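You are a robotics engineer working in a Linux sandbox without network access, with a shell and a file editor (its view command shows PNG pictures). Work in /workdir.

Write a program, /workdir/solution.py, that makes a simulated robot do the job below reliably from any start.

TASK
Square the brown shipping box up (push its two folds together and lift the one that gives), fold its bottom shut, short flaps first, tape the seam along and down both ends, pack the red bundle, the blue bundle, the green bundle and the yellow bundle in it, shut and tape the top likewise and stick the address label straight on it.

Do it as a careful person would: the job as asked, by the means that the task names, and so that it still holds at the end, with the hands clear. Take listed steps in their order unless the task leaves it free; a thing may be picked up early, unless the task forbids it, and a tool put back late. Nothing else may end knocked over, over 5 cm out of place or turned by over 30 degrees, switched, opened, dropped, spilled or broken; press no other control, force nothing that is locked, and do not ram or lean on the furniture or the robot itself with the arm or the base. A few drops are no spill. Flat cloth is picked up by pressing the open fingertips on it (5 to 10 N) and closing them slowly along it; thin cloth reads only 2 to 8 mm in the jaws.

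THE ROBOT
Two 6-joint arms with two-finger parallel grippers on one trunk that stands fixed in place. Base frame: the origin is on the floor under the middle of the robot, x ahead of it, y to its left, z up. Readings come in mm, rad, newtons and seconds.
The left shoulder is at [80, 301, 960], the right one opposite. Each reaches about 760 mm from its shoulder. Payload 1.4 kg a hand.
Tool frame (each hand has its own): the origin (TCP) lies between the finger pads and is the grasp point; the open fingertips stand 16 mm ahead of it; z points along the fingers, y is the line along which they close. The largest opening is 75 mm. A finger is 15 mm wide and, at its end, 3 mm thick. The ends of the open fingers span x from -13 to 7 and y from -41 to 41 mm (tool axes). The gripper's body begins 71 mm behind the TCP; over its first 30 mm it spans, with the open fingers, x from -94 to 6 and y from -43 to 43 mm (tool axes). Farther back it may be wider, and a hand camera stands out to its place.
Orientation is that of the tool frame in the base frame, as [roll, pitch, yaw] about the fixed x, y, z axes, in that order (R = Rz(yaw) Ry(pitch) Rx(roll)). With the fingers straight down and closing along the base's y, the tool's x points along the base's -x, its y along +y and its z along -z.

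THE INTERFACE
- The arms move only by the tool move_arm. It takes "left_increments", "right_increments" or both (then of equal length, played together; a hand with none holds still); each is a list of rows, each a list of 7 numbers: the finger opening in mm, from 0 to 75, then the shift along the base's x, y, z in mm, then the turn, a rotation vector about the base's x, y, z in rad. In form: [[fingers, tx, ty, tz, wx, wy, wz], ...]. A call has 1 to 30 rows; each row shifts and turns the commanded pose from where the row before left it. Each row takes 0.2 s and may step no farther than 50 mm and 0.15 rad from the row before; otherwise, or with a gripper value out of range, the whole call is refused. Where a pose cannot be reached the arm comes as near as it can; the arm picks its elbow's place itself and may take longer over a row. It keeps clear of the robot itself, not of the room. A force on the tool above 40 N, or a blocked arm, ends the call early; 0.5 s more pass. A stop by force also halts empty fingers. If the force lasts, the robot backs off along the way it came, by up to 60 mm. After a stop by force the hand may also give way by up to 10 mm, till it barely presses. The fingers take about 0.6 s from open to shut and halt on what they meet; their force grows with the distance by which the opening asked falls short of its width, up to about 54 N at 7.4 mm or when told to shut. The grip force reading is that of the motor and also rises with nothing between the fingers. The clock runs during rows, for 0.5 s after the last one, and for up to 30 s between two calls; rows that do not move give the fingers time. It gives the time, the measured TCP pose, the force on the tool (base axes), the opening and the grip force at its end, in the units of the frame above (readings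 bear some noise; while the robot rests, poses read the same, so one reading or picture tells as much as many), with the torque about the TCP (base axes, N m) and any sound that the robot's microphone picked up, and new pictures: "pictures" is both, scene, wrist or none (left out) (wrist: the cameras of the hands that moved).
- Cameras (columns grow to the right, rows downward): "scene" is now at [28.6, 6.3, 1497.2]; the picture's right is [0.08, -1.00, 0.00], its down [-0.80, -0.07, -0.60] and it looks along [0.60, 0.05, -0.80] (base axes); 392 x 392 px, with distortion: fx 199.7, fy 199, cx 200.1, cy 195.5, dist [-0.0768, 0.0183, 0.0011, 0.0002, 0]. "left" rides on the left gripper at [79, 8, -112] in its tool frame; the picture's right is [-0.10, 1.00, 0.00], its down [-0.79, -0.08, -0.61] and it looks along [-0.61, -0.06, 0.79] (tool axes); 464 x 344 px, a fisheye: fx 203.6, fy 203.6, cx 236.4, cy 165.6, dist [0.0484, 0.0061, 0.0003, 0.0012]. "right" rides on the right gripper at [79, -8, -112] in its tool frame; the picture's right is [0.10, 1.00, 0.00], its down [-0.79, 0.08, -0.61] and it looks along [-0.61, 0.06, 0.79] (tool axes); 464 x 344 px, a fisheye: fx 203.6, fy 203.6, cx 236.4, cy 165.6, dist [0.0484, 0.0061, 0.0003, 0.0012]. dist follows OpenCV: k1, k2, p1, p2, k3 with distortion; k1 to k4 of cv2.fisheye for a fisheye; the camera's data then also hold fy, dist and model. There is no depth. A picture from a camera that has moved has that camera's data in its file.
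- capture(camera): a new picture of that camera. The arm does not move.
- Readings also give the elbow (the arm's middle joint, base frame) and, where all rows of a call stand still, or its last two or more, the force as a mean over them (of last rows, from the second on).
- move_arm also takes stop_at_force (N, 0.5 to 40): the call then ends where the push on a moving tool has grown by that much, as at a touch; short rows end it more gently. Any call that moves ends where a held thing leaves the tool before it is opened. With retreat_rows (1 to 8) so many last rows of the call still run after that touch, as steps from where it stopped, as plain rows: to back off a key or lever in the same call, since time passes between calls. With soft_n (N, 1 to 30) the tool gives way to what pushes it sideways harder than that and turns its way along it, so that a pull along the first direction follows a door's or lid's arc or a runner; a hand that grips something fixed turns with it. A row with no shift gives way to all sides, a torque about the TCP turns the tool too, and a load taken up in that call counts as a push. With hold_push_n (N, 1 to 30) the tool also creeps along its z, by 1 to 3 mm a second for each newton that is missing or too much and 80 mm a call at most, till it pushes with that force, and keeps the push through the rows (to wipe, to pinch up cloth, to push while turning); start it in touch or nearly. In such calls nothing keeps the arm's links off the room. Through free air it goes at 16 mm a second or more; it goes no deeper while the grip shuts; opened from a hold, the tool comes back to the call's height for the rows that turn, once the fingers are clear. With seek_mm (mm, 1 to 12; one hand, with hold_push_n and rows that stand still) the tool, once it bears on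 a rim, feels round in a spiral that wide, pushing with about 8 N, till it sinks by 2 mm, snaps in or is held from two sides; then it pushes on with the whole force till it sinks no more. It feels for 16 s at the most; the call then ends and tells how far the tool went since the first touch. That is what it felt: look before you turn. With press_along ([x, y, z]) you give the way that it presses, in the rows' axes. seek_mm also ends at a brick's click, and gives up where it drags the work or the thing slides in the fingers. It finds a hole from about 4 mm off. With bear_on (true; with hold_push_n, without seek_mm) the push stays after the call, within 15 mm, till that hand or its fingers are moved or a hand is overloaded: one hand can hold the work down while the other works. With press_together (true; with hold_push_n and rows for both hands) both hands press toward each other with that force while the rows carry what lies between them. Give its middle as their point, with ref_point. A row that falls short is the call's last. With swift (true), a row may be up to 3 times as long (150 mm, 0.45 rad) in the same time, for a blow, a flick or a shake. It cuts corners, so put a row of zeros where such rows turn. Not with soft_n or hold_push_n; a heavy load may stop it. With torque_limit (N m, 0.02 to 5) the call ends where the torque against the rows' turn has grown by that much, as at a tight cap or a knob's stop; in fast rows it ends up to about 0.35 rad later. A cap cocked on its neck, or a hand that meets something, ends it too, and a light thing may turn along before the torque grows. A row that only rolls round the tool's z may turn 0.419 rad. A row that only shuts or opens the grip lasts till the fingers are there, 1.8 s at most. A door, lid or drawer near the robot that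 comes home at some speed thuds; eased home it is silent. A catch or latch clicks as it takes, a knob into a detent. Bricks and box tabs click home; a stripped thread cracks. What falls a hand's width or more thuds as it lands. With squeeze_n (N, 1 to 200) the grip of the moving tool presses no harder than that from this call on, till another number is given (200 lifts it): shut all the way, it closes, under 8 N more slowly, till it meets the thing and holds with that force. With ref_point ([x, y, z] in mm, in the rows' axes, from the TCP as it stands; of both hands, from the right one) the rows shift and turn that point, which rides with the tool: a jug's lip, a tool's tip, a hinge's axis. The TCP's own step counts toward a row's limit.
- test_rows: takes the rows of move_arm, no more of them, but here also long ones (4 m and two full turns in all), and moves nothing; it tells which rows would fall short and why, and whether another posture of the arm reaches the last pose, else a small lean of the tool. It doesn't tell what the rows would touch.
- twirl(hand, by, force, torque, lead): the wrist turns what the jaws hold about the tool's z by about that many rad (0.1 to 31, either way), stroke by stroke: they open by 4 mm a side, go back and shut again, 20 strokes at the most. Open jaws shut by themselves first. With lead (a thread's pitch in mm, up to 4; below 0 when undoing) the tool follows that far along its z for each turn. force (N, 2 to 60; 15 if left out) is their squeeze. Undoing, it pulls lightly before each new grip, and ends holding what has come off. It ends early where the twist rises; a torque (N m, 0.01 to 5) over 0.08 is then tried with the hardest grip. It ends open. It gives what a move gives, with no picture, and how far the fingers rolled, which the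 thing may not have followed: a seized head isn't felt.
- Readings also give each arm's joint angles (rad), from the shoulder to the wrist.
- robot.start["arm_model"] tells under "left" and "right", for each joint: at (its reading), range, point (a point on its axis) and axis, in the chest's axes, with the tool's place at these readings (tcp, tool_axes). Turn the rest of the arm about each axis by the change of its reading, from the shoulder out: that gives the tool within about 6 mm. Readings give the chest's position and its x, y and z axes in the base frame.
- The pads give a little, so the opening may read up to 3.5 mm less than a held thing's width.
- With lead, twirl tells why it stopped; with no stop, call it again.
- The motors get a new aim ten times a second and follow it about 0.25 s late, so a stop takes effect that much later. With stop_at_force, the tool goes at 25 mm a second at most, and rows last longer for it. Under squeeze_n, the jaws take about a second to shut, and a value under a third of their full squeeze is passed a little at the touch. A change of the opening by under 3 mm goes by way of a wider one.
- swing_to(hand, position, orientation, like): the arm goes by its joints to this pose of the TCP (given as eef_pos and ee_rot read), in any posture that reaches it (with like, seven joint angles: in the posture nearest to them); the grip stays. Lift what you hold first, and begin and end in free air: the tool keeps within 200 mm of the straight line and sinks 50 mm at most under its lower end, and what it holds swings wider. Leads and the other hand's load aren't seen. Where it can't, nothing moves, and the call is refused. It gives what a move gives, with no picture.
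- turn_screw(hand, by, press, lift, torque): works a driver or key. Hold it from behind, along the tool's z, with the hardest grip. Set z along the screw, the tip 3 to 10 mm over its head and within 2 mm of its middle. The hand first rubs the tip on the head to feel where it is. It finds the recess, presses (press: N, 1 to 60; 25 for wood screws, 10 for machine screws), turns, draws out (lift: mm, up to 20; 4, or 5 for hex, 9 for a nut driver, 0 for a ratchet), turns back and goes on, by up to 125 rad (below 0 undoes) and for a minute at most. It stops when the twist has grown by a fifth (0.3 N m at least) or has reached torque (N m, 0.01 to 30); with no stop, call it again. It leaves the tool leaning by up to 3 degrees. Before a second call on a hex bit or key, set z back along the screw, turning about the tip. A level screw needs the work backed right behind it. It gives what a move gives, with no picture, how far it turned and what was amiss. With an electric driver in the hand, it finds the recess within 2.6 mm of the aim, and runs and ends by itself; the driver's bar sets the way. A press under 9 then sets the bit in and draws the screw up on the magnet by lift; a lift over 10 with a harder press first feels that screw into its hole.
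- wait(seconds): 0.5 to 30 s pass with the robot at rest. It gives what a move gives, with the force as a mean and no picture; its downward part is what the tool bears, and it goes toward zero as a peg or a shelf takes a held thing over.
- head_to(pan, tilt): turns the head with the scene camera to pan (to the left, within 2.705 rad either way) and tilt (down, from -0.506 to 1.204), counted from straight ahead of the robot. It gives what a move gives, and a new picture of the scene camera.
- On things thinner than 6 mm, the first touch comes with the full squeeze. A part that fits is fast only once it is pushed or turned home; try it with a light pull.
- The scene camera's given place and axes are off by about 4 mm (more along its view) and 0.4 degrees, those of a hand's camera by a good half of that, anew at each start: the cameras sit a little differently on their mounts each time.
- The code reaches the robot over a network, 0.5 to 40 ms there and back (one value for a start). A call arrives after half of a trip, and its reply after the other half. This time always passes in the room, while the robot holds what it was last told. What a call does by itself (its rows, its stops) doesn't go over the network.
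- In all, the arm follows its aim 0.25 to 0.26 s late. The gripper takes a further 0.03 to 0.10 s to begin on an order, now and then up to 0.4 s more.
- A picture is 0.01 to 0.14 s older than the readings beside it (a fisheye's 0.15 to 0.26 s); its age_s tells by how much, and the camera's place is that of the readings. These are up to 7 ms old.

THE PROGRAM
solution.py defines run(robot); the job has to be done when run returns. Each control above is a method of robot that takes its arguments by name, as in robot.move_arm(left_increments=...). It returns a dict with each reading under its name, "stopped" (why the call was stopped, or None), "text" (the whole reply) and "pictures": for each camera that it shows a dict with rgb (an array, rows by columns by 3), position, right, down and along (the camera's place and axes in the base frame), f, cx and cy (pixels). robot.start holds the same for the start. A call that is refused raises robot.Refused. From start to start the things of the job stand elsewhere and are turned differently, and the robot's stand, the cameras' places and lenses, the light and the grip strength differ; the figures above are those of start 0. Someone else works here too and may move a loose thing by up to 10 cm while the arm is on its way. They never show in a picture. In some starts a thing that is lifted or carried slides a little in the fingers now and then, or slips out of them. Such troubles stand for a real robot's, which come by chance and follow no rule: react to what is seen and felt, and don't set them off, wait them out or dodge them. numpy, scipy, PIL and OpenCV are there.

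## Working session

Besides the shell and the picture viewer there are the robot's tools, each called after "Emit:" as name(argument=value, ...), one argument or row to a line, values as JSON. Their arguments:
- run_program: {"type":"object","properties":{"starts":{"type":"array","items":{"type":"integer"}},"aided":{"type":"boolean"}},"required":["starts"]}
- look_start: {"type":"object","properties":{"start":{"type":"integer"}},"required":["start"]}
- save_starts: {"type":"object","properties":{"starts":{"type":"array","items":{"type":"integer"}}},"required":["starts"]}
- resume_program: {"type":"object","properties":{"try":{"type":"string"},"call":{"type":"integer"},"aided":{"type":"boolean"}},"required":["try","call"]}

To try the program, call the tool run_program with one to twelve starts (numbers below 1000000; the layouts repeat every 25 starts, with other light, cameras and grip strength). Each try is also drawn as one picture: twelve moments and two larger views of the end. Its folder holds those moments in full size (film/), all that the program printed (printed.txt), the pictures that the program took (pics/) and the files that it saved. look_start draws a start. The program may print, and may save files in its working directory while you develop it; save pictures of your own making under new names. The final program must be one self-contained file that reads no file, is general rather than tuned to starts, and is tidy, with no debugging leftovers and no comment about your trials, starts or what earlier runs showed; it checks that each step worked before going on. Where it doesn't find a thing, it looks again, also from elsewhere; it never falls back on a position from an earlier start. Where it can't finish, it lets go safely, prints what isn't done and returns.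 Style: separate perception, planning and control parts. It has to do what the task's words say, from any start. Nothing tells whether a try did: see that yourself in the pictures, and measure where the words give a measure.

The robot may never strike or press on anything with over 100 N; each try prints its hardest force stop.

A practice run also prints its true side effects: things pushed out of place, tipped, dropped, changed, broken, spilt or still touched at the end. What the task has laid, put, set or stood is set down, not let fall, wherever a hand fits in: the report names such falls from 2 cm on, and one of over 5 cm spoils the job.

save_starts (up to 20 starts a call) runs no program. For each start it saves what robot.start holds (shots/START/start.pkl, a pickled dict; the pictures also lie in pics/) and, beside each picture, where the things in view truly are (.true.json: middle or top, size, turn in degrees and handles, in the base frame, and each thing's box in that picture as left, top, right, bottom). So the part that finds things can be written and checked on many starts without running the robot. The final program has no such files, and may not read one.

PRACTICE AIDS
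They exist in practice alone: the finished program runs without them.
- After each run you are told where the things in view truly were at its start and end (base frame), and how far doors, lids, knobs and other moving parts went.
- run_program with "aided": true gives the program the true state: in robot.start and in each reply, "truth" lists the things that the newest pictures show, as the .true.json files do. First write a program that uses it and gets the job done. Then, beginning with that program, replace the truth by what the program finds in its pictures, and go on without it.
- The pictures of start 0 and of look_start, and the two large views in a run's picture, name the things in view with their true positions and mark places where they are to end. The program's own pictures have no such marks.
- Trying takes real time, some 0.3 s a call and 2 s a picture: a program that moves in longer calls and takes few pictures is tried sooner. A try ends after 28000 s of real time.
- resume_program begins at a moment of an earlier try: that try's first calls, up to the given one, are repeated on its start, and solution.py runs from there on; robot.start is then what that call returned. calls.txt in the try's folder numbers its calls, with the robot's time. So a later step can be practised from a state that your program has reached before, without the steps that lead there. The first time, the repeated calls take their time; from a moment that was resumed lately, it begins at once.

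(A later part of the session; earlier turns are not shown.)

```bash
cd /workdir && cat src/e1_box.py src/e2_top.py src/f_control.py
```

```text
# ============================================================================
# Planning: squaring and turning the box
# ============================================================================
FOLD_STOP = placed((-20, 207, -1), rx(-40) @ DOWN, TIP)     # the shut left hand at the flat box's left fold
FOLD_FINGER = vec(0, -OPEN / 2, 16)                         # the right hand's fingertip behind the right fold


def fold_lift(shear, up=0.0):
    """The open right hand astride the right fold, in the flat box's frame, when the box is raised to that shear."""
    c, s = math.cos(rad(shear)), math.sin(rad(shear))
    point = (np.interp(shear, (30, 90), (-20, -8)), -35 - 170 * c - 4 * s,
             up + 170 * s - np.interp(shear, (14, 40), (5, 13)))
    return placed(point, ry(-np.interp(shear, (30, 90), (0, 30))) @ rx(13) @ DOWN, FOLD_FINGER)


class BoxPlanner(TablePlanner):
    """Adds what is done to the box as a whole."""

    def squaring(self):
        return Plan([Touch(self.left, shifted(FOLD_STOP, EY * 10), SHUT, (0, 5, 60)),
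                     Touch(self.right, shifted(fold_lift(Carton.FLAT), EY * -10), OPEN, (0, 0, 70))])

    def squaring_place(self):
        """Where the flat box is best squared up."""
        now, fixed = self.scene.box.foot, self.scene.only(*self.FIXED)
        nearest = max(440, self.scene.places["table"][0, 3] + 100)
        options = []
        for x, y, yaw in product((0, 20, 40), range(-80, 101, 20), (0, 8)):
            foot = pose((nearest + x, y, TABLE), rz(yaw))
            room = clearance(apply(np.array(between(now, foot, 6)), footprint(FLAT_BOX.parts)), 0, fixed)
            if room[1:].min() > min(room[0] - 1, 10):
                options.append((foot, 0.02 * gap(now, foot)[0] + 0.03 * (x + abs(y + 20)) + 0.3 * yaw, [
                    Sweep(self.left, [foot @ FOLD_STOP], SHUT, fixed),
                    Sweep(self.right, [foot @ fold_lift(a) for a in (2, 30, 60, 90, 115, 138)], OPEN, fixed)]))
        return choose(options, "square the box up")

    def work_zone(self):
        """The part of the table that the box and the hands need once it is square."""
        return [Drum(self.station, (350, 350, 200)), Block(self.station + (20, 0, 0), (180, 480, 200))]

    def squaring_zone(self, foot):
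        flat = [Block(frame, (290, 425, 200)) for frame in between(self.scene.box.foot, foot, 5)[1:]]
        return flat + [Block(foot @ pose((-15, 265, 0)), (220, 120, 200)), Block(foot @ pose((0, -235, 0)), (180, 60, 200))]

    def slide(self, foot):
        """Both hands press on the flat box and draw it to a place."""
        now = self.scene.box.foot
        way = between(now, foot, 5)

        def options(arm):
            for x, y, pitch, turn in product((0, -35), (110, 150), (20, 35, 48), (0, -25 * arm.side)):
                point = (x, y * arm.side, 11 - 3 * arm.side * y / 205)
                touch = Touch(arm, placed(point, rz(turn) @ ry(-pitch) @ DOWN, NAIL), 40)
                poses = [touch.at(now, 1), *(touch.at(frame) for frame in way), touch.at(foot, 1)]
                yield touch, 0.05 * (pitch + abs(x)), self.sweeps(arm, poses, touch.width, "box")

        return Plan([choose(options(arm), "slide the flat box") for arm in (self.left, self.right)], way[1:])

    def feet(self, yaw, aside=0.0):
        """Places at and about the station, with their costs."""
        return [(pose(self.station + (x, y + aside, 0), rz(yaw)), 0.2 * math.hypot(x, y))
                for x, y in ((0, 0), (-20, 0), (20, 0), (0, -30), (0, 30))]

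    def turn(self, angle, feet):
        """Both hands squeeze the box between them, tip it away from the robot by the angle, and set it on a foot."""
        box, options = self.scene.box, []
        half = np.abs(box.stance[1]) @ (box.LENGTH, box.WIDTH, 0) / 2
        middle = apply(box.middle, (0, 0, 18 * ((box.lower == box.SHUT) * 2 - (box.upper == box.SHUT))))
        for foot, cost in feet:
            boxes = [box.changed(foot=blend(box.foot, foot, s), stance=ry(angle * s) @ box.stance)
                     for s in np.linspace(0, 1, 7)]
            resting = [b.foot @ b.middle @ inv(box.middle) for b in boxes]
            way = [box.foot, *(shifted(frame, EZ * 28 * (angle > 0)) for frame in resting), resting[-1]]
            best = [best_few(self.squeezes(arm, middle + EY * half * arm.side, way), 1) for arm in (self.left, self.right)]
            room = clearance(apply(np.array(way[2:]), footprint(box.parts)), 0, self.scene.blocks("box", "table")).min()
            if all(best) and room > 3:
                (a, left), (b, right) = best[0][0], best[1][0]
                options.append((min(a, b, room) - cost, Plan([left, right], way[1:], boxes[-1].settled())))
        if not options:
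            raise NoRoom("there is no room or reach to turn the box")
        return max(options, key=lambda o: o[0])[1]

    def squeezes(self, arm, point, way):
        for slant, pitch in product((20, 28, 36, 44), (4, 10, 15, 19, 23, 27, 33, 42, 60)):
            fingers = (math.sin(rad(slant)), -arm.side * math.cos(rad(slant)), 0)
            touch = Touch(arm, placed(point, ry(pitch) @ aim(fingers, -EX), NAIL), 66, (0, 30 * arm.side, 0))
            poses = [touch.at(way[0], 1), *(touch.at(frame) for frame in way), touch.at(way[-1], 0.5)]
            yield touch, 0.1 * (abs(slant - 34) + abs(pitch - 24)), [
                *self.sweeps(arm, poses, touch.width, "box"),
                Sweep(arm, poses[1:2], touch.width, self.scene.only("box"), allow=ROOMY)]


# ============================================================================
# Planning: flaps, tape, packing and the label
# ============================================================================
def folding(box, k, angle, turn=0.0, aside=0.0):
    """Shut fingers on the outside of flap k, in the frame of the box's foot."""
    pitch = np.interp(angle, (0, 90, 135, 150), (60, 42, 25, 19)) if k < 2 else np.interp(angle, (0, 90), (60, 50))
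    axes = box.HINGES[k][:3, :3] @ rz(180 + turn) @ ry(-pitch) @ DOWN
    return placed(apply(box.flap(k, angle), (2, aside, 66)), axes, (np.interp(angle, (30, 50), (-13, 6)), 0, 16))


def pinching(box, angle):
    """The left hand's jaws on the near end of the left long flap."""
    return box.flap(2, angle) @ pose(R=rz(-90)) @ pose((-103, 0, 60), ry(-66) @ DOWN)


def rolling(box, along_seam, height, tilt):
    """The tape gun, with its roller that far toward the robot from the lid's middle, and that high over it."""
    return placed(apply(box.lid, (-along_seam, 0, height)), ry(tilt) @ rx(90), ROLLER)


def laying(box, height):
    """The label's frame as it was in the jaws at the feeder, when they are that high and its far end is on the lid."""
    ahead = 105 - math.sqrt(105 ** 2 - min(height, 55) ** 2)
    return placed(apply(box.lid, (ahead - 50, -42, height)), ry(4), LABEL_GRIP * EX)


LABEL_GRIP = -49.0                  # where the jaws take the label, from its middle


class Planner(BoxPlanner):
    SLOTS = ((42, 12, 0), (-30, -5, 0), (42, 12, 1), (-30, -5, 1))      # a bundle's y in the box, its tilt, its layer

    def flaps(self, pair, starts, ends):
        """Each hand folds one flap of a pair in, from a start angle to an end angle."""
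        box = self.scene.box

        def options(arm, k, start, end):
            for turn in (0, 15, 28):
                manner = (turn * arm.side, -32 if k == 0 else 0)
                touch = Touch(arm, folding(box, k, start, *manner), SHUT, box.flap(k, start)[:3, 0] * 25)
                poses = [box.foot @ folding(box, k, a, *manner) for a in np.linspace(start, end, 6)]
                yield (touch, manner), 0.2 * abs(turn - 15 * (k > 1)), self.sweeps(
                    arm, [touch.at(box.foot, 1), *poses], SHUT, "box")

        chosen = [choose(options(*each), "fold the flaps") for each in zip((self.left, self.right), pair, starts, ends)]
        return Plan([touch for touch, _ in chosen], result=[manner for _, manner in chosen])

    def pinch(self):
        local = pinching(self.scene.box, self.scene.box.upper[2])
        return Plan([Touch(self.left, local, 34, -55 * local[:3, 2])])

    def hold(self, beside=False):
        """The left hand holds both long flaps down at their near end, or just the box, beside the seam."""
        point, axes = ((0, 72, 0), rz(-75) @ ry(-55)) if beside else ((-70, 0, 0), rz(-25) @ ry(-42))
        return Plan([Touch(self.left, self.scene.box.lid @ placed(point, axes @ DOWN, NAIL), OPEN,
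                           (0, 0, 30 if beside else 70))])

    def lowering(self, grasp):
        """Options for taking the next bundle down into the box: tool poses in the frame of the box's foot."""
        y, tilt, layer = self.SLOTS[len(self.scene.packed)]
        foot, inside = self.scene.box.foot, self.scene.only("box", *self.scene.packed)
        for x, pitch, lean in product((32, 42), (0, -8), (0, 12, 22)):
            axes = rx(tilt) @ ry(-pitch) @ rz(0 if grasp[0, 0] < 0 else 180)
            height = 8 + 34 * layer - (PARTS["red"][0].corners() @ axes[2]).min()
            down = pose((x, y, height), axes) @ grasp
            top = pose(down[:3, 3] + (0, -0.4 * y, 200 - 34 * layer), ry(-lean) @ down[:3, :3])
            way = between(top, down, 5)
            poses = [foot @ T for T in way]
            yield way, 0.1 * lean - 0.4 * pitch, [
                Sweep(self.left, poses, 50, inside, allow=12),
                Sweep(self.left, poses[:-1], 45, inside, [PARTS["red"][0].at(inv(grasp))], allow=10)]

    def take_for_packing(self, name):
        return choose(((Plan([touch]), cost - merit, sweeps) for merit, touch in self.grasps(name, (18, 26))
                       for _, cost, sweeps in self.lowering(touch.local)), f"pack the {NAMES[name]}")

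    def packing_feet(self):
        nearest = max(425, self.scene.places["table"][0, 3] + 105)
        return [(pose((nearest, y, TABLE), rz(yaw)), 0.1 * abs(y - 90) + 0.4 * abs(yaw + 25))
                for y, yaw in ((90, -25), (90, -15), (60, -25), (60, -15), (30, -15), (30, 0))]

    def gun_returns(self, home):
        return [(nudged(home, x, y, 0), 0.3 * math.hypot(x, y)) for x, y in product((-18, 0, 18), (-22, 0, 22))
                if self.room_at(footprint(PARTS["gun"]), [nudged(home, x, y, 0)], self.scene.blocks("gun", "table")) > 6]

    def take_label(self):
        box, feeder = self.scene.box, self.scene.frame("feeder")
        options = []
        for turn, pitch, side in product((0, 10, 20, 30, 40), (15, 22), (1, -1)):
            local = pose((LABEL_GRIP, -0.5 * turn, 0), ry(pitch) @ rz(turn) @ aim(EX, side * EY))
            touch = Touch(self.right, local, 26, -40 * local[:3, 2])
            peel = touch.way_in(feeder) + [shifted(touch.at(feeder), (-30, 0, 100))]
            lay = [box.foot @ laying(box, h) @ local for h in (90, 50, 14)]
            options.append((Plan([touch]), 0.15 * turn + 0.5 * pitch, [
                *self.sweeps(self.right, peel, touch.width, "feeder"),
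                Sweep(self.right, lay + [shifted(lay[-1], -45 * box.foot[:3, 0])], 8, self.scene.blocks(), allow=18)]))
        return choose(options, "take the label and lay it on the box")

    def smoothing(self, x, y=0.0):
        """The left hand's fingertips on the label."""
        return Touch(self.left, self.scene.box.lid @ placed((x, y - 42, 0), rz(-65) @ ry(-40) @ DOWN, NAIL), 24, (0, 0, 30))


# ============================================================================
# Control
# ============================================================================
class Arm:
    """One arm: its calibrated kinematics, its readings and what it was last told."""
    FLEX = np.radians([0, 0.055, 0.02, 0.45, 0, 0])      # unsensed bending, rad per N m
    PLAY = np.radians([0, 0, 0, 0, 0.3, 0.45])           # play that a load takes up
    LAG = vec(5, 7, 10, 10, 11, 10) / 1000               # how far friction lets a joint trail,
    LOAD_LAG = vec(1.5, 1.5, 1.5, 6, 6, 6) / 1000        # and by how much more for each N m
    DROOP = vec(0, 2, 5, 0, 0, 0) / 1000
    STIFFNESS = vec(80, 80, 80, 10, 10, 10)              # N m per rad

    def __init__(self, name, model, reply):
        self.name = name
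        self.side = 1 if name == "left" else -1
        self.chain = Chain(model, np.array(reply["chest position"]))
        self.offsets, self.shift, self.mount = np.zeros(6), np.zeros(3), np.eye(4)
        self.carry(None)
        self.push = self.pushing = EASE     # force to exert, in base axes, and how far it has been built up
        self.push_point = TIP
        self.trim = np.zeros(6)
        self.read(reply)
        self.grip = min(self.width, OPEN)
        self.rebase()

    def read(self, reply):
        n = self.name
        self.q = np.array(reply[n + "_joint angles"])[Chain.USED]
        self.reported = pose(reply[n + "_eef_pos"], Rotation.from_euler("xyz", reply[n + "_ee_rot"]).as_matrix())
        self.force = np.array(reply.get(n + "_mean force", reply[n + "_ft_force"]))
        self.width = reply[n + "_grip_width"]

    def carry(self, thing, grasp=None, load=None):
        """Note what the hand holds: its name, the tool's pose in its frame, and its middle and weight."""
        self.thing, self.grasp = thing, grasp
        self.held = [part.at(inv(grasp)) for part in PARTS[thing]] if thing else []
        self.load = load and (apply(inv(grasp), load[0]), load[1])

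    @property
    def idle(self):
        return not (self.thing or self.push.any())

    def rebase(self):
        """Take the arm's aim to be where it now stands."""
        self.aimed, self.trend = self.q.copy(), np.zeros(6)
        self.told = self.chain.forward(self.q + self.yielding(self.q))[0]

    def torques(self, q, own=True):
        T, points, axes = self.chain.forward(q)
        weights = [((T @ (*self.load[0], 1))[..., :3], self.load[1], 6)] if self.load else []
        if own:
            weights += [((T @ (-40, 0, -110, 1))[..., :3], 8.8, 6), (points[..., 4, :], 3.9, 4),
                        (points[..., 3, :], 5.9, 3), (points[..., 2, :], 12.8, 2)]
        torque = np.zeros(np.shape(q))
        for place, newtons, joints in weights:
            lever = (place[..., None, :] - points) / 1000
            torque += newtons * (lever[..., 0] * axes[..., 1] - lever[..., 1] * axes[..., 0]) * (np.arange(6) < joints)
        return torque

    def sag(self, q):
        torque = self.torques(q)
        return self.FLEX * torque + self.PLAY * np.tanh(torque / 0.1)

    def yielding(self, q):
        """How far beyond q the motors have to aim in order to rest at q."""
        T, points, axes = self.chain.forward(q)
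        pushing = np.cross(axes, apply(T, self.push_point) - points) @ self.pushing / 1000
        bearing_up = pushing - self.torques(q, own=False)
        friction = (self.LAG + self.LOAD_LAG * np.abs(pushing - self.torques(q))) * self.trend
        return self.trim - self.DROOP + friction + bearing_up / self.STIFFNESS

    def pose_at(self, q):
        return pose(self.shift) @ self.chain.forward(q + self.offsets + self.sag(q))[0]

    @property
    def pose(self):
        return self.pose_at(self.q)

    @property
    def goal(self):
        return self.pose_at(self.aimed)

    def solve(self, T, rough=False):
        """Joint readings that put the true tool at T; out of range if there are none."""
        q = self.chain.inverse(pose(-self.shift) @ T) - self.offsets
        return q if rough else q - self.sag(q)

    def nearest(self, T):
        return np.clip(self.solve(T), self.chain.lo + 0.03, self.chain.hi - 0.03)

    def outline(self, track, width=None, held=None):
        """Middles and radii of balls that outline the arm, the hand and what it holds, for each posture."""
        T, points, axes = self.chain.forward(track + self.offsets + self.sag(track))
        local = np.vstack([hand_outline(round(self.width if width is None else width)),
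                           *(p.filling() for p in (self.held if held is None else held))])
        middles = np.concatenate([limb_outline(points, axes, self.chain.sense), apply(T, local)], -2)
        return middles + self.shift, np.r_[LIMB_RADII, np.zeros(len(local))]

    def row(self, q, push=None):
        """The next row of a move, so that the joints come to rest at q."""
        if push is not None:
            self.push = push
        self.trend = np.clip(self.trend + (q - self.aimed) / 0.006, -1, 1)
        self.trim = self.trim * math.exp(-np.abs(q - self.aimed).max() / 0.5)
        self.aimed = q
        change = self.push - self.pushing
        self.pushing = self.pushing + change * min(1, 3.0 / max(np.linalg.norm(change), 0.1))
        ahead = np.clip(q + self.yielding(q), self.chain.lo, self.chain.hi)
        T, before = self.chain.forward(ahead)[0], self.told
        far, turn = gap(before, T)
        self.told = T = blend(before, T, min(1, 49 / max(far, 1), 0.147 / max(turn, 0.01)))
        return [float(v) for v in (self.grip, *(T[:3, 3] - before[:3, 3]), *rotvec(T[:3, :3] @ before[:3, :3].T))]


class Rig:
    """Both arms and the cameras, in true (calibrated) coordinates."""

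    def __init__(self, robot, scene):
        self.robot, self.scene = robot, scene
        self.arms = {h: Arm(h, robot.start["arm_model"][h], robot.start) for h in HANDS}
        self.left, self.right = self.arms["left"], self.arms["right"]
        self.head_mount = np.eye(4)
        self.reply, self.heard = robot.start, ""

    def note(self, reply):
        self.heard += str(reply.get("heard") or "")
        if "left_eef_pos" in reply:
            self.reply = reply
            for arm in self.arms.values():
                arm.read(reply)
        return reply

    def adopt(self, calibration):
        self.head_mount = calibration.error(calibration.result("scene"))
        for name, arm in self.arms.items():
            arm.offsets, arm.shift, mount = np.split(calibration.result(name), (6, 9))
            arm.mount = calibration.error(mount)

    def turn_head(self, pan):
        self.note(self.robot.head_to(pan=pan, tilt=0.99))
        self.wait(0.5)

    def view(self, camera, show_held=False):
        view = View(self.note(self.robot.capture(camera=camera))["pictures"][camera], camera)
        if camera == "scene":
            view.pose = view.nominal @ self.head_mount
        else:
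            arm = self.arms[camera]
            view.q, view.nominal = arm.q + arm.sag(arm.q), inv(arm.reported) @ view.pose
            view.pose = arm.pose @ view.nominal @ arm.mount
        for arm in self.arms.values():
            view.hide(*arm.outline(arm.q, held=() if show_held else None))
        return view

    def play(self, tracks, rest=0, **options):
        """Run tracks ({arm: [(joints, push), ...]}) together."""
        count = max(len(t) for t in tracks.values()) + rest
        for first in range(0, count, 30):
            steps = range(first, min(first + 30, count))
            rows = {a.name + "_increments": [a.row(*t[min(i, len(t) - 1)]) for i in steps] for a, t in tracks.items()}
            reply = self.note(self.robot.move_arm(**rows, **options))
            for arm in tracks:
                if reply["stopped"] or arm.name + " hand out of reach" in reply["text"]:
                    arm.rebase()
            if reply["stopped"]:
                raise Trouble(f"the robot stopped a move ({reply['stopped']})")

    def move(self, paths, step=30.0, **options):
        """Straight lines through {arm: stop or stops}, by step mm a row. A stop is a pose or (pose, push)."""
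        stops = {a: [(a.goal, a.push)] for a in paths}
        for arm, path in paths.items():
            for stop in path if isinstance(path, list) else [path]:
                stops[arm].append(stop if isinstance(stop, tuple) else (stop, stops[arm][-1][1]))
        tracks = {a: [] for a in paths}
        for k in range(1, max(len(p) for p in stops.values())):
            legs = {a: (*p[min(k - 1, len(p) - 1)], *p[min(k, len(p) - 1)]) for a, p in stops.items()}
            far, turn, harder = np.max([(*gap(A, B), np.linalg.norm(b - a)) for A, a, B, b in legs.values()], axis=0)
            count = max(1, math.ceil(max(far / step, turn / min(0.12, step / 200), harder / 3)))
            for arm, (A, push_a, B, push_b) in legs.items():
                for s in np.arange(1, count + 1) / count:
                    q = arm.solve(blend(A, B, s))
                    if arm.chain.slack(q) < -0.1:
                        raise Trouble(f"the {arm.name} arm can't reach {B[:3, 3].round()}")
                    tracks[arm].append((np.clip(q, arm.chain.lo, arm.chain.hi), (1 - s) * push_a + s * push_b))
        self.play(tracks, **options)

    def travel(self, goals, without=()):
        """Go to tool poses ({arm: pose}) by a way that touches nothing."""
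        ends = {arm: arm.solve(T) for arm, T in goals.items() if np.greater(gap(arm.goal, T), (1, 0.01)).any()}
        for arm, q in ends.items():
            if arm.chain.slack(q) < -0.05:
                raise NoRoom(f"the {arm.name} arm can't reach {goals[arm][:3, 3].round()}")
        for stage in routes((self.left, self.right), ends, self.scene.blocks(*without)):
            self.play({arm: list(zip(track[1:])) for arm, track in stage.items()}, rest=1)

    def jaws(self, widths, rows=3, **options):
        for arm, width in widths.items():
            arm.grip = float(width)
        self.play({a: [(a.aimed,)] * rows for a in widths}, **options)

    def press(self, pushes, rest=1):
        """Change the pushes ({arm: force}) on the spot."""
        self.move({arm: (arm.goal, push) for arm, push in pushes.items()}, rest=rest)

    def wait(self, seconds):
        self.note(self.robot.wait(seconds=seconds))

    def settle(self, *arms, within=2.0, rounds=2):
        """In free air: take out what the arms still lie off their goals."""
        for _ in range(rounds):
            off = [a for a in arms if max(np.multiply(gap(a.pose, a.goal), (1, 120))) > within]
            if not off:
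                return
            for arm in off:
                arm.trim = arm.trim + 0.8 * (arm.aimed - arm.q)
            self.play({a: [(a.aimed,)] for a in off})
```

```bash
cd /workdir && cat src/g0_handling.py; cat fake.py fake_eyes.py ed.py
```

```text
# ============================================================================
# Control: looking, grasping and recovering
# ============================================================================
class Handler:
    """What all steps of the job share."""
    GRIPPED = {"gun": (22, (110, 10, 0), 4.0), **{c: (44, (0, 0, 0), 0.8) for c in BUNDLES}}   # width, middle, weight

    def __init__(self, robot):
        self.scene = Scene()
        self.rig, self.eyes = Rig(robot, self.scene), Eyes(self.scene)
        self.arms = self.left, self.right = self.rig.left, self.rig.right
        self.plan = Planner(self.left, self.right, self.scene)

    def attempt(self, step, *args, tries=4):
        """Do a step; if it goes wrong, let go and begin it anew from what is seen."""
        for remaining in reversed(range(tries)):
            try:
                return step(*args)
            except Trouble as trouble:
                if not remaining:
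                    raise
                print(f"Trying again: {trouble}.")
                self.let_go()

    def let_go(self):
        """Stop pushing, back off, and set down whatever is still held."""
        rig = self.rig
        for arm in self.arms:
            if arm.thing and abs(arm.width - self.GRIPPED[arm.thing][0]) > 10:
                arm.carry(None)
            arm.grip = arm.grip if arm.thing else max(arm.grip, min(arm.width + 14, OPEN))
        with suppress(Trouble):
            rig.press({arm: EASE for arm in self.arms}, rest=3)
        with suppress(Trouble):
            rig.move({arm: self.plan.way_out(arm) for arm in self.arms}, step=15)
        for arm in self.arms:
            if arm.thing:
                with suppress(Trouble):
                    self.set_aside(arm)
        with suppress(Trouble):
            self.park(*(arm for arm in self.arms if not arm.thing))

    def park(self, *arms):
        self.rig.travel({arm: self.plan.parked(arm) for arm in arms})

    def views(self, *arms, show_held=False):
        return [self.rig.view(camera, show_held) for camera in ("scene", *(arm.name for arm in arms))]

    def locate(self, name, *arms):
        """Find a thing with the scene camera and these arms' cameras; if need be, look again from elsewhere."""
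        if self.eyes.find(name, self.views(*arms)):
            return True
        self.park(*(arm for arm in self.arms if arm.idle))
        for pan in (0.0, 0.4, -0.4):
            self.rig.turn_head(pan)
            found = self.eyes.find(name, self.views())
            if found:
                break
        self.rig.turn_head(0.0)
        if not found:
            raise Trouble(f"the {NAMES[name]} isn't to be seen")
        return False

    def approach(self, name, planning, *args):
        """Bring the hands close to a thing, and look again from there: it may have been moved meanwhile."""
        self.locate(name)
        for _ in range(4):
            plan, before = planning(*args), self.scene.frame(name)
            goals = {arm: self.plan.parked(arm) for arm in self.arms if arm.idle}
            for touch in plan.touches:
                goals[touch.arm], touch.arm.grip = touch.at(before, 1), touch.width
            self.rig.travel(goals)
            if self.locate(name, *plan.arms) and np.less(gap(before, self.scene.frame(name)), (18, 0.12)).all():
                self.reach(plan, self.scene.frame(name), 1)
                self.rig.settle(*plan.arms)
                return plan
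        raise Trouble(f"the {NAMES[name]} doesn't stay where it was seen")

    def reach(self, plan, frame, off=0.0, step=15, **options):
        self.rig.move({t.arm: t.at(frame, off) for t in plan.touches}, step, **options)

    def follow(self, plan, step=15):
        self.rig.move({t.arm: [t.at(frame) for frame in plan.way] for t in plan.touches}, step, rest=2)

    def pick(self, name, planning, *args):
        plan = self.approach(name, planning, *args)
        (touch,), (arm,), frame = plan.touches, plan.arms, self.scene.frame(name)
        self.reach(plan, frame, rest=1)
        self.rig.settle(arm, within=3)
        self.rig.jaws({arm: SHUT}, rows=5)
        width, middle, weight = self.GRIPPED[name]
        if abs(arm.width - width) > 6:
            raise Trouble(f"the jaws shut to {arm.width:.0f} mm on the {NAMES[name]}")
        del self.scene.places[name]
        arm.carry(name, touch.local, (middle, weight))
        self.rig.move({arm: [shifted(touch.at(frame), EZ * 20), touch.at(frame, 1)]}, 15)
        return plan

    def check_grasp(self, arm):
        grasp = self.eyes.grasp(arm, self.views(arm, show_held=True))
        if np.greater(gap(grasp, arm.grasp), (4, 0.03)).any():
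            arm.carry(arm.thing, grasp, self.GRIPPED[arm.thing][1:])

    def put(self, arm, place):
        name = arm.thing
        touch = Touch(arm, arm.grasp, arm.width + 16)
        self.rig.travel({arm: touch.at(place, 1)})
        self.rig.settle(arm)
        self.rig.move({arm: [shifted(touch.at(place), EZ * 20), shifted(touch.at(place), -EZ)]}, 12, rest=1)
        self.release(arm, touch.width)
        self.scene.put(name, place)
        self.rig.move({arm: touch.at(place, 1)}, 20)

    def release(self, arm, width):
        arm.carry(None)
        self.rig.press({arm: EASE})
        self.rig.jaws({arm: width})

    def set_aside(self, arm):
        grasp = [(0, Touch(arm, arm.grasp, arm.width + 16))]
        places = self.plan.free_places(arm.thing, self.plan.work_zone())
        places += [(place, cost + 40) for place, cost in self.plan.free_places(arm.thing, [])]
        self.put(arm, self.plan.move(arm.thing, places, grasp).way[0])

    def shift(self, name, zone, for_use=False):
        """Take a bundle or the gun out of the zone, or at least nearer."""
        self.locate(name)
        if name == "gun" or self.plan.grasps(name):
            plan = self.pick(name, lambda: self.plan.move(name, self.plan.free_places(name, zone, for_use)))
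            self.put(plan.arms[0], plan.way[0])
        else:
            self.drag(name, self.approach(name, self.plan.rake, name, zone), 5)

    def clear(self, zone, names):
        """Make room: move these things out of the zone."""
        for _ in range(12):
            view = self.views()
            blocking = [n for n in names if self.eyes.find(n, view) and self.plan.in_the_way(n, zone)]
            if not blocking:
                return
            for name in blocking:
                with suppress(NoRoom):
                    self.shift(name, zone)
                    self.park(*self.arms)
                    break
            else:
                return

    def drag(self, name, plan, newtons):
        """Press on a thing and slide it over the table."""
        frame = self.scene.frame(name)
        self.reach(plan, frame, step=12)
        for arm in plan.arms:
            arm.push_point = NAIL
        self.rig.press({arm: -EZ * newtons for arm in plan.arms}, rest=2)
        ahead = {t.arm: (t.at(plan.way[-1]) - t.at(frame))[:3, 3] for t in plan.touches}
        self.rig.press({arm: newtons * (0.3 * way / max(np.linalg.norm(way), 20) - EZ) for arm, way in ahead.items()}, rest=0)
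        self.follow(plan, 12)
        self.rig.press({arm: -EZ * newtons for arm in plan.arms})
        self.rig.press({arm: EASE for arm in plan.arms})
        self.scene.put(name, plan.way[-1])
        self.rig.move({t.arm: [shifted(t.arm.goal, EZ * 15), t.at(plan.way[-1], 1)] for t in plan.touches}, 15)


# planning check with an ideal robot and ideal eyes: fake.py LAYOUTS...
exec(open('/workdir/dev.py').read())
import time,traceback
class Fake:
    Refused=RuntimeError
    def __init__(f): s=f.start=start(0); f.r=dict(s); f.C=chains(); f.m={h:np.array(s[h+'_joint angles'])[Chain.USED] for h in HANDS}; f.t=0
    def wait(f,seconds): f.t+=seconds; return f.r
    def head_to(f,**k): return f.r
    def move_arm(f,**k):
        for h,a in f.rig.arms.items():
            f.r[h+'_joint angles']=list(np.insert(a.aimed,2,0)); w=a.grip; S=f.rig.scene
            if w==0:
                n=a.thing or min(S.places,key=lambda n:gap(S.places[n],a.goal)[0])
                w=Handler.GRIPPED[n][0] if n in Handler.GRIPPED and (a.thing or gap(S.places[n],a.goal)[0]<70) else 2.6
            f.r[h+'_grip_width']=w
        f.t+=.5+.2*max(len(k.get(h+'_increments',[])) for h in HANDS); f.r.update(text='',stopped=None,heard='rip snap'); return f.r
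def jitter(S,seed):
    R=np.random.default_rng(seed)
    for n in NAMES:
        old=S.frame(n)
        for _ in range(30):
            d=R.uniform(-1,1,3)*((45,45,90) if n in BUNDLES else (25,25,8)); S.put(n,nudged(old,*d))
            P=apply(S.frame(n),footprint(S.parts(n)))
            if clearance(P,0,S.blocks(n,'table'))>12 and (S.only('table')[0].distance(P*(1,1,0)+(0,0,735))<0).all() and np.hypot(*(S.frame(n)[:2,3]-(60,300 if n in BUNDLES else -300)))<700: break
        else: S.put(n,old)
def go(i,seed=0,show=None):
    S=layout(i); f=Fake(); job=Job(f); f.rig=job.rig
    if seed: jitter(S,seed*100+i)
    job.scene.__dict__.update(S.__dict__); job.gun_home=S.places['gun']; sc=job.scene
    R=np.random.default_rng(i+seed*100)
    for a in job.arms: a.offsets=np.radians([.4,.4,.6,2.5,1,3])*R.normal(size=6); a.shift=R.normal(size=3)*(8,3,3)
    job.views=lambda *a:[]; job.eyes.find=lambda n,v,*a,**k:sc.knows(n); log=[]
    def shear(v,g): sc.box=g[-1].raised(90) if g[-1].shear>60 else g[-1]; return sc.box.shear
    job.eyes.shear=shear; exec(open('/workdir/fake_eyes.py').read(),globals(),locals())
    for m in('pick','drag'):
        def w(n,*a,_f=getattr(job,m),_m=m,**k): r=_f(n,*a,**k); log.append(_m[0]+':'+n[:3]); return r
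        setattr(job,m,w)
    job.park(*job.arms); t0=time.process_time(); res='ok'; ims=[topview(sc,f'{i}/{seed}')]
    for k,(what,step,*args) in enumerate(job.steps()):
        if k:
            try: step(*args)
            except Trouble as e: res=f'FAIL {what}: {e} @'+'<'.join(x.name+str(x.lineno) for x in traceback.extract_tb(e.__traceback__)[:0:-1] if 'g' in x.filename[13]); break
            if show==k: ims.append(topview(sc,what))
    print(f'{i}/{seed}',res,*log,f't={f.t:.0f} cpu={time.process_time()-t0:.0f}',flush=True)
    if res!='ok': ims.append(topview(sc,'FAIL',dots=[a.outline(a.aimed)[0] for a in job.arms])); pickle.dump(0,open('/workdir/tmp/x','wb'))
    return job,(ims if len(ims)>1 else [])
def one(a): return go(*map(int,a.split('/')),show=int(os.environ.get('SHOW',-1)))[1]
if __name__=='__main__':
    import multiprocessing as mp
    ims=sum(mp.Pool(2).map(one,sys.argv[1:],1),[])
    if ims: save('a',grid(ims[-16:],4),.85)

job.eyes.stance=lambda v,g:0; job.eyes.grasp=lambda a,v:a.grasp
job.eyes.packed=lambda n,v,p,sc=sc:sc.packed.update({n:inv(sc.box.foot)@p}) or True
import glob
def path(f): return glob.glob('/workdir/src/'+f+'*')[0] if '/' not in f else '/workdir/'+f
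def sub(f,*pairs):
    s=open(path(f)).read()
    for a,b in zip(pairs[::2],pairs[1::2]):
        assert a in s,(f,a); s=s.replace(a,b,1)
    open(path(f),'w').write(s)
def span(f,a,b,new):
    """replace from a up to (not including) b"""
    s=open(path(f)).read(); i=s.index(a); j=s.index(b,i+1) if b else len(s); open(path(f),'w').write(s[:i]+new+s[j:])
def method(f,name,new):
    """replace a def (any indentation)"""
    import re
    s=open(path(f)).read(); m=re.search(r'^( *)def '+name+r'\(',s,re.M); e=re.compile(r'\n+(?= {0,%d}\S)|\n*\Z'%len(m[1])).search(s,m.end())
    open(path(f),'w').write(s[:m.start()]+new.strip('\n')+s[e.start():])
```

```bash
cd /workdir && cat src/g1_job.py
```

```text
# ============================================================================
# Control: the steps of the job
# ============================================================================
class Job(Handler):
    def __init__(self, robot):
        super().__init__(robot)
        self.loose, self.gun_home = ["gun", *BUNDLES], None

    def steps(self):
        def shutting(end):
            return [(f"folding the {end}'s short flaps", self.fold_short_flaps),
                    (f"folding the {end}'s long flaps", self.fold_long_flaps),
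                    (f"taping the {end}", self.tape)]

        return [("looking the table over", self.survey),
                ("making room", self.make_room),
                ("squaring the box up", self.square),
                ("standing the box bottom up", self.stand_up),
                *shutting("bottom"),
                ("putting the tape gun aside", self.put_gun_aside),
                ("turning the box over", self.turn_over),
                *((f"packing the {NAMES[name]}", self.pack, name) for name in BUNDLES),
                *shutting("top"),
                ("putting the tape gun back", self.put_gun_back),
                ("sticking the label on", self.label)]

    def survey(self):
        """Find everything, and calibrate the arms on the flat box and the instruction card."""
        rig, scene = self.rig, self.scene
        self.park(*self.arms)
        rig.turn_head(0.0)
        views = self.views()
        self.eyes.survey(views[0])
        for name in NAMES:
            if not self.eyes.find(name, views):
                self.locate(name)
        for goals in self.plan.vantage_points():
            with suppress(NoRoom):
                rig.travel(goals)
                views += [rig.view(hand) for hand in HANDS]
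        self.park(*self.arms)
        calibration = Calibration(rig.arms, views, scene.box.foot, scene.places["leaflet"])
        if np.median(calibration.agreement) < 0.6 or calibration.agreement[0] < 0.5:
            raise Trouble("the cameras' views of the box don't agree")
        rig.adopt(calibration)
        foot, scene.places["leaflet"] = calibration.things(calibration.values)
        scene.put("box", foot)
        views = self.views()
        scene.places["table"] = find_table(views[0])
        for name in NAMES:
            self.eyes.find(name, views)
        self.gun_home = scene.frame("gun")

    def make_room(self):
        """Clear the things from around the flat box, and slide it to where both hands reach it well."""
        self.locate("box")
        foot = self.plan.squaring_place()
        self.clear(self.plan.work_zone() + self.plan.squaring_zone(foot), self.loose)
        for _ in range(3):
            if np.less(gap(self.scene.box.foot, foot), (16, 0.07)).all():
                return
            self.drag("box", self.approach("box", self.plan.slide, foot), 7)
            self.locate("box", *self.arms)
        raise Trouble("the flat box doesn't slide")

    def square(self):
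        """Push the folds together, lift the right one, and bend the walls past square so that they stay there."""
        rig, left, right = self.rig, self.left, self.right
        plan = self.approach("box", self.plan.squaring)
        flat = self.scene.box
        left.push_point, right.push_point = TIP, FOLD_FINGER - 8 * EZ

        def lift(shear, newtons=0.0, down=0.0, up=0.0):
            return flat.foot @ fold_lift(shear, up), flat.foot[:3, :3] @ (0, newtons, -down)

        def hold(newtons):
            return flat.foot @ FOLD_STOP, flat.foot[:3, :3] @ (0, -newtons, -1 - newtons / 12)

        self.reach(plan, flat.foot, 0.15, rest=1)
        rig.settle(left, right)
        self.reach(plan, flat.foot, step=8)
        for newtons in (28, 33):
            for stage, step in (([(2, 0), (2, newtons)], 5), ([(14, newtons)], 6), ([(22, 18), (32, 9), (45, 4)], 8)):
                rig.move({left: [hold(n) for _, n in stage], right: [lift(*s) for s in stage]}, step, rest=3)
            if self.eyes.shear(self.views(), [flat.raised(a) for a in (10, 40)]) > 27:
                break
            rig.move({right: [lift(a, 4) for a in (30, 15, 2)]}, 12)
        else:
            raise Trouble("the box doesn't open")
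        rig.move({left: hold(2), right: [lift(a, 2) for a in range(54, 100, 9)] + [lift(100, 1, 3)]}, 12)
        rig.move({left: [(left.goal, EASE), flat.foot @ shifted(FOLD_STOP, (-10, 45, 50)),
                         flat.foot @ shifted(FOLD_STOP, (-60, 190, 150))]}, 25)
        rig.move({right: [lift(a, 1, 2) for a in range(105, 136, 5)]}, 12)
        rig.wait(4)
        rig.move({right: [lift(a, up=up) for a, up in zip(range(130, 79, -10), (8, 12, 12, 15, 26, 45))]}, 10)
        rig.move({right: shifted(right.goal, (-50, -120, 20))})
        self.eyes.shear(self.views(), [flat.raised(85)])

    def stand_up(self):
        self.clear(self.plan.work_zone(), self.loose)
        self.tip(90, self.plan.feet(0))

    def turn_over(self):
        """Two quarter turns bring the taped bottom down."""
        self.clear(self.plan.work_zone(), self.loose)
        while self.scene.box.lower != Carton.SHUT:
            first = self.scene.box.stance[2, 2] > 0.5
            try:
                self.tip(90, self.plan.feet(0) if first else self.plan.packing_feet())
            except NoRoom:
                self.tip(0, self.plan.feet(0)[:1])
                self.tip(90, self.plan.feet(0))

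    def tip(self, angle, feet):
        """Squeeze the box between the hands, turn it and set it down."""
        plan = self.approach("box", self.plan.turn, angle, feet)
        before = self.scene.box
        self.reach(plan, before.foot, step=7)
        for arm in self.arms:
            arm.push_point = NAIL
        for way in ([before.foot], plan.way):
            self.rig.move({t.arm: [(t.at(frame), -7 * t.arm.side * frame[:3, 1]) for frame in way]
                           for t in plan.touches}, 15, rest=2)
        self.rig.press({arm: EASE for arm in self.arms}, rest=2)
        self.scene.box = plan.result
        self.reach(plan, plan.way[-1], 1)
        if angle and self.eyes.stance(self.views(*self.arms), [plan.result, before.changed(foot=feet[0][0])]):
            raise Trouble("the box didn't turn with the hands")

    def fold(self, plan, pair, angles, newtons, step=12, rest=2):
        """Take each hand with its flap through a row of angles, pushing so hard at each."""
        box = self.scene.box
        self.rig.move({arm: [(box.foot @ folding(box, k, a, *manner), -n * (box.foot @ box.flap(k, a))[:3, 0])
                             for a, n in zip(*rows)]
                       for arm, k, manner, *rows in zip(self.arms, pair, plan.result, angles, newtons)}, step, rest=rest)

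    def flap_angle(self, arm, k):
        """How far a flap is folded in, going by the fingertips on it."""
        out, _, up = apply(inv(self.scene.box.foot @ self.scene.box.flap(k, 0)) @ arm.pose, NAIL)
        return deg(math.atan2(-out, up))

    def fold_short_flaps(self):
        """Crease the short flaps, and tuck a long flap over them while the right hand keeps its flap down."""
        self.locate("box")
        across = self.plan.feet(-90)[0][0]
        if np.greater(gap(self.scene.box.foot, across), (40, 0.2)).any():
            self.swing(across)
        pair, limit, firmly = (1, 0), (103 if self.scene.packed else 152), (7 if self.scene.packed else 3.5)
        plan = self.approach("box", self.plan.flaps, pair, (-8, -8), (152, limit))
        self.left.push_point = self.right.push_point = NAIL
        angles = np.arange(2, 153, 10)
        newtons = np.interp(angles, (0, 55), (0, 3.5))
        self.fold(plan, pair, (angles, np.minimum(angles, limit)), (newtons, np.where(angles > limit, firmly, newtons)))
        self.rig.wait(4)
        reached = [self.flap_angle(arm, k) for arm, k in zip(self.arms, pair)]
        angles = np.arange(140, 50, -12)
        self.fold(plan, pair, (angles, np.clip(angles, 100, limit)), (0 * angles, 0 * angles + firmly / 2), 15, 0)
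        self.scene.box = self.scene.box.changed(upper=(88, 88, 0, 0))
        if reached[0] < 132 or reached[1] < 88:
            raise Trouble(f"the short flaps folded only to {reached[0]:.0f} and {reached[1]:.0f} degrees")
        self.swing(self.plan.feet(-25)[0][0], tuck=60)

    def swing(self, foot, tuck=0):
        """Pinch the left long flap, fold it in if asked, and turn the box by it."""
        rig, left, right = self.rig, self.left, self.right
        plan = self.approach("box", self.plan.pinch)
        box = self.scene.box
        self.reach(plan, box.foot, rest=1)
        rig.jaws({left: SHUT}, rows=4)
        if not 1 < left.width < 8:
            raise Trouble(f"the jaws shut to {left.width:.0f} mm on the long flap")
        angle = max(tuck, box.upper[2])
        rig.move({left: [box.foot @ pinching(box, a) for a in np.linspace(box.upper[2], angle, 6)]}, 12, rest=1)
        if not right.idle:
            rig.move({right: [(right.goal, EASE), shifted(right.goal, box.foot[:3, :3] @ (20, -10, 40)),
                              shifted(right.goal, box.foot[:3, :3] @ (150, -10, 50))]}, 20)
        rig.move({left: [frame @ pinching(box, angle) for frame in between(box.foot, foot, 8)]}, 20, rest=2)
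        self.scene.box = box.changed(foot=foot, upper=(*box.upper[:2], max(0.6 * tuck, box.upper[2]), box.upper[3]))
        rig.move({left: [foot @ pinching(box, a) for a in np.linspace(angle, self.scene.box.upper[2], 4)]}, 20)
        rig.jaws({left: 34})
        rig.move({left: left.goal @ pose(EZ * -55)})

    def fold_long_flaps(self):
        pair, rests = (2, 3), self.scene.box.upper[2:]
        plan = self.approach("box", self.plan.flaps, pair, [rest - 8 for rest in rests], (90, 90))
        self.left.push_point = self.right.push_point = NAIL
        self.fold(plan, pair, [np.linspace(rest, 90, 10) for rest in rests], [np.linspace(0, 7, 10)] * 2)
        self.rig.wait(4)
        reached = min(self.flap_angle(arm, k) for arm, k in zip(self.arms, pair))
        self.fold(plan, pair, [range(80, 20, -10)] * 2, [(2, 1, 0, 0, 0, 0)] * 2, 15, 0)
        self.scene.box = self.scene.box.changed(upper=(88, 88, 0.6 * reached, 0.6 * reached))
        if reached < 78:
            raise Trouble(f"the long flaps folded only to {reached:.0f} degrees")

    def take_gun(self):
        """Take the gun the way round that taping needs; turn it on the table first if that is out of reach."""
        for zone in (self.plan.work_zone(), []):
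            with suppress(NoRoom):
                return self.pick("gun", self.plan.take_gun)
            with suppress(NoRoom):
                self.shift("gun", zone, for_use=True)
        return self.pick("gun", self.plan.take_gun)

    def hold_down(self, plan, newtons):
        self.left.push_point = NAIL
        touch, foot = plan.touches[0], self.scene.box.foot
        ajar = self.scene.box.upper != Carton.SHUT
        self.rig.move({self.left: [touch.at(foot, 0.65), (touch.at(foot, 0.35), -EZ * 6 * ajar),
                                   (touch.at(foot), -EZ * 10 * ajar), (touch.at(foot), -EZ * newtons)]}, 8, rest=2)
        self.scene.box = self.scene.box.changed(upper=Carton.SHUT)

    def roll(self, *stops, step=7):
        """Take the roller through stops (along the seam, height, tilt, push along, push down); tell what was heard."""
        box, arm = self.scene.box, self.right
        self.rig.heard, arm.push_point = "", apply(inv(arm.grasp), ROLLER)
        self.rig.move({arm: [(box.foot @ rolling(box, *stop) @ arm.grasp, -ahead * box.foot[:3, 0] - down * EZ)
                             for *stop, ahead, down in stops]}, step, rest=2)
        return self.rig.heard

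    def tape(self):
        """Lay one strip up the far end, along the seam and down the near end."""
        rig, left, right = self.rig, self.left, self.right
        self.locate("box")
        if np.greater(gap(self.scene.box.foot, self.plan.feet(-25)[0][0]), (30, 0.15)).any():
            self.swing(self.plan.feet(-25)[0][0])
        self.take_gun()
        rig.travel({right: self.scene.box.foot @ shifted(rolling(self.scene.box, -170, 20, 80), (0, -60, 0)) @ right.grasp})
        self.hold_down(self.approach("box", self.plan.hold), 15)
        self.locate("box", left)
        self.check_grasp(right)
        self.roll((-165, 10, 85, 0, 0), (-160, -57, 85, 0, 0), step=20)
        rig.settle(right)
        for push in (4.5, 6, 7.5):
            self.roll((-136, -57, 85, 0, 0), (-136, -57, 85, push, 0))
            if "rip" in self.roll((-136, -4, 85, push, 0)):
                break
            self.roll((-150, -4, 85, 0, 0), (-150, -57, 85, 0, 0))
        else:
            raise Trouble("the tape doesn't take hold on the box's end")
        self.roll((-138, 0, 85, 0, 0), (-140, 30, 70, 0, 0), (-110, 32, 58, 0, 0), step=12)
        self.roll((-110, 12, 55, 0, 0), (-110, 12, 55, 0, 5), (-55, 12, 55, 0, 5))
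        beside = self.plan.hold(beside=True)
        rig.move({left: [(left.goal, EASE), shifted(left.goal, EZ * 30), beside.touches[0].at(self.scene.box.foot, 1)]}, 20)
        self.hold_down(beside, 17)
        self.roll((110, 12, 42, 0, 5), (120, 14, 40, 0, 2), (135, 14, 40, 0, 0), (155, 10, 40, 0, 0), (150, -14, 40, 0, 0))
        self.roll((136, -14, 40, 0, 0), (136, -14, 40, -5, 0))
        self.roll((136, -60, 40, -5, 0), (136, -60, 40, 0, 0))
        rig.heard = ""
        rig.move({right: [shifted(right.goal, self.scene.box.foot[:3, :3] @ way) for way in ((-35, 0, 5), (-45, -140, 25))]}, 15)
        parted = "snap" in rig.heard
        rig.move({left: [(left.goal, EASE), shifted(left.goal, (0, 30, 50))]}, 20)
        print("parted", parted)

    def put_gun_aside(self):
        if self.right.thing:
            self.park(self.left)
            self.set_aside(self.right)

    def put_gun_back(self):
        self.put_gun_aside()
        self.locate("box")
        if not self.plan.gun_returns(self.gun_home):
            self.tip(0, self.plan.feet(0, aside=70))
        plan = self.pick("gun", lambda: self.plan.move("gun", self.plan.gun_returns(self.gun_home)))
        self.put(self.right, plan.way[0])
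        self.locate("gun", self.right)
        if np.greater(gap(self.scene.frame("gun"), self.gun_home), (40, 0.2)).any():
            raise Trouble("the tape gun isn't back in its place")

    def pack(self, name):
        rig, arm = self.rig, self.left
        self.park(*self.arms)
        self.locate("box")
        place = self.plan.packing_feet()[0][0]
        if np.greater(gap(self.scene.box.foot, place), (35, 0.2)).any():
            self.swing(place)
        for _ in range(5):
            with suppress(NoRoom):
                self.pick(name, self.plan.take_for_packing, name)
                break
            self.shift(name, [], for_use=True)
        else:
            raise Trouble(f"the {NAMES[name]} can't be taken so that it fits into the box")
        rig.travel({arm: self.scene.box.foot @ choose(self.plan.lowering(arm.grasp), "lower the bundle")[0]})
        self.check_grasp(arm)
        self.locate("box", arm)
        way = [self.scene.box.foot @ T for T in choose(self.plan.lowering(arm.grasp), "lower the bundle")]
        rig.move({arm: way[0]})
        rig.settle(arm)
        rig.move({arm: way[1:-1]}, 20, rest=1)
        rig.settle(arm, rounds=1)
        rig.move({arm: shifted(way[-1], -EZ)}, 10, rest=2)
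        place = arm.pose @ inv(arm.grasp)
        self.release(arm, arm.width + 10)
        rig.move({arm: way[-2::-1]}, 20, rest=1)
        if not self.eyes.packed(name, [rig.view(arm.name)], pose(place[:3, 3], rz(bearing(place[:3, 0])))):
            raise Trouble(f"the {NAMES[name]} doesn't show in the box")
        self.loose.remove(name)

    def label(self):
        """Peel the label off, lay its far end on the lid, hold it there while the jaws slide off, and press it on."""
        rig, left, right = self.rig, self.left, self.right
        self.park(*self.arms)
        self.locate("box")
        try:
            self.plan.take_label()
        except NoRoom:
            self.tip(0, self.plan.feet(5))
        plan = self.approach("feeder", self.plan.take_label)
        touch, feeder = plan.touches[0], self.scene.frame("feeder")
        self.reach(plan, feeder, step=8, rest=1)
        rig.settle(right)
        rig.jaws({right: SHUT}, rows=5)
        rig.move({right: [feeder @ shifted(touch.local, way) for way in ((-5, 0, 8), (-25, 0, 50), (-30, 0, 110))]}, 7)
        box = self.scene.box
        rig.travel({right: box.foot @ laying(box, 100) @ touch.local, left: self.plan.smoothing(30, 110).at(box.foot, 2)})
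        self.locate("box", left)
        box = self.scene.box
        rig.move({right: box.foot @ laying(box, 85) @ touch.local})
        rig.settle(right)
        rig.move({right: [box.foot @ laying(box, h) @ touch.local for h in (60, 45, 30, 14)]}, 5, rest=2)
        self.smooth(30, lift=False)
        rig.jaws({right: 8}, rows=4)
        back = -unit(right.goal[:3, 2] * (1, 1, 0))
        rig.move({right: shifted(right.goal, 48 * back)}, 4, rest=1)
        rig.move({right: shifted(right.goal, 20 * back + 50 * EZ)}, 12)
        self.park(right)
        for x in (0, -32):
            self.smooth(x)
        rig.move({left: [(left.goal, EASE), shifted(left.goal, EZ * 50)]}, 15)
        self.park(left)

    def smooth(self, x, lift=True):
        arm, touch, foot = self.left, self.plan.smoothing(x), self.scene.box.foot
        arm.grip, arm.push_point = touch.width, NAIL
        self.rig.move({arm: [(arm.goal, EASE), shifted(arm.goal, EZ * 25 * lift), touch.at(foot, 1)]}, 15)
        self.rig.move({arm: [touch.at(foot), (touch.at(foot), -9 * EZ)]}, 6, rest=4)


def run(robot):
    job = Job(robot)
    steps = job.steps()
    for k, (_, step, *args) in enumerate(steps):
        try:
            job.attempt(step, *args)
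        except (Trouble, robot.Refused) as trouble:
            job.let_go()
            print(f"Giving up: {trouble}. Not done: {'; '.join(s[0] for s in steps[k:])}.")
            return
    print("The box is packed, taped and labelled.")
```

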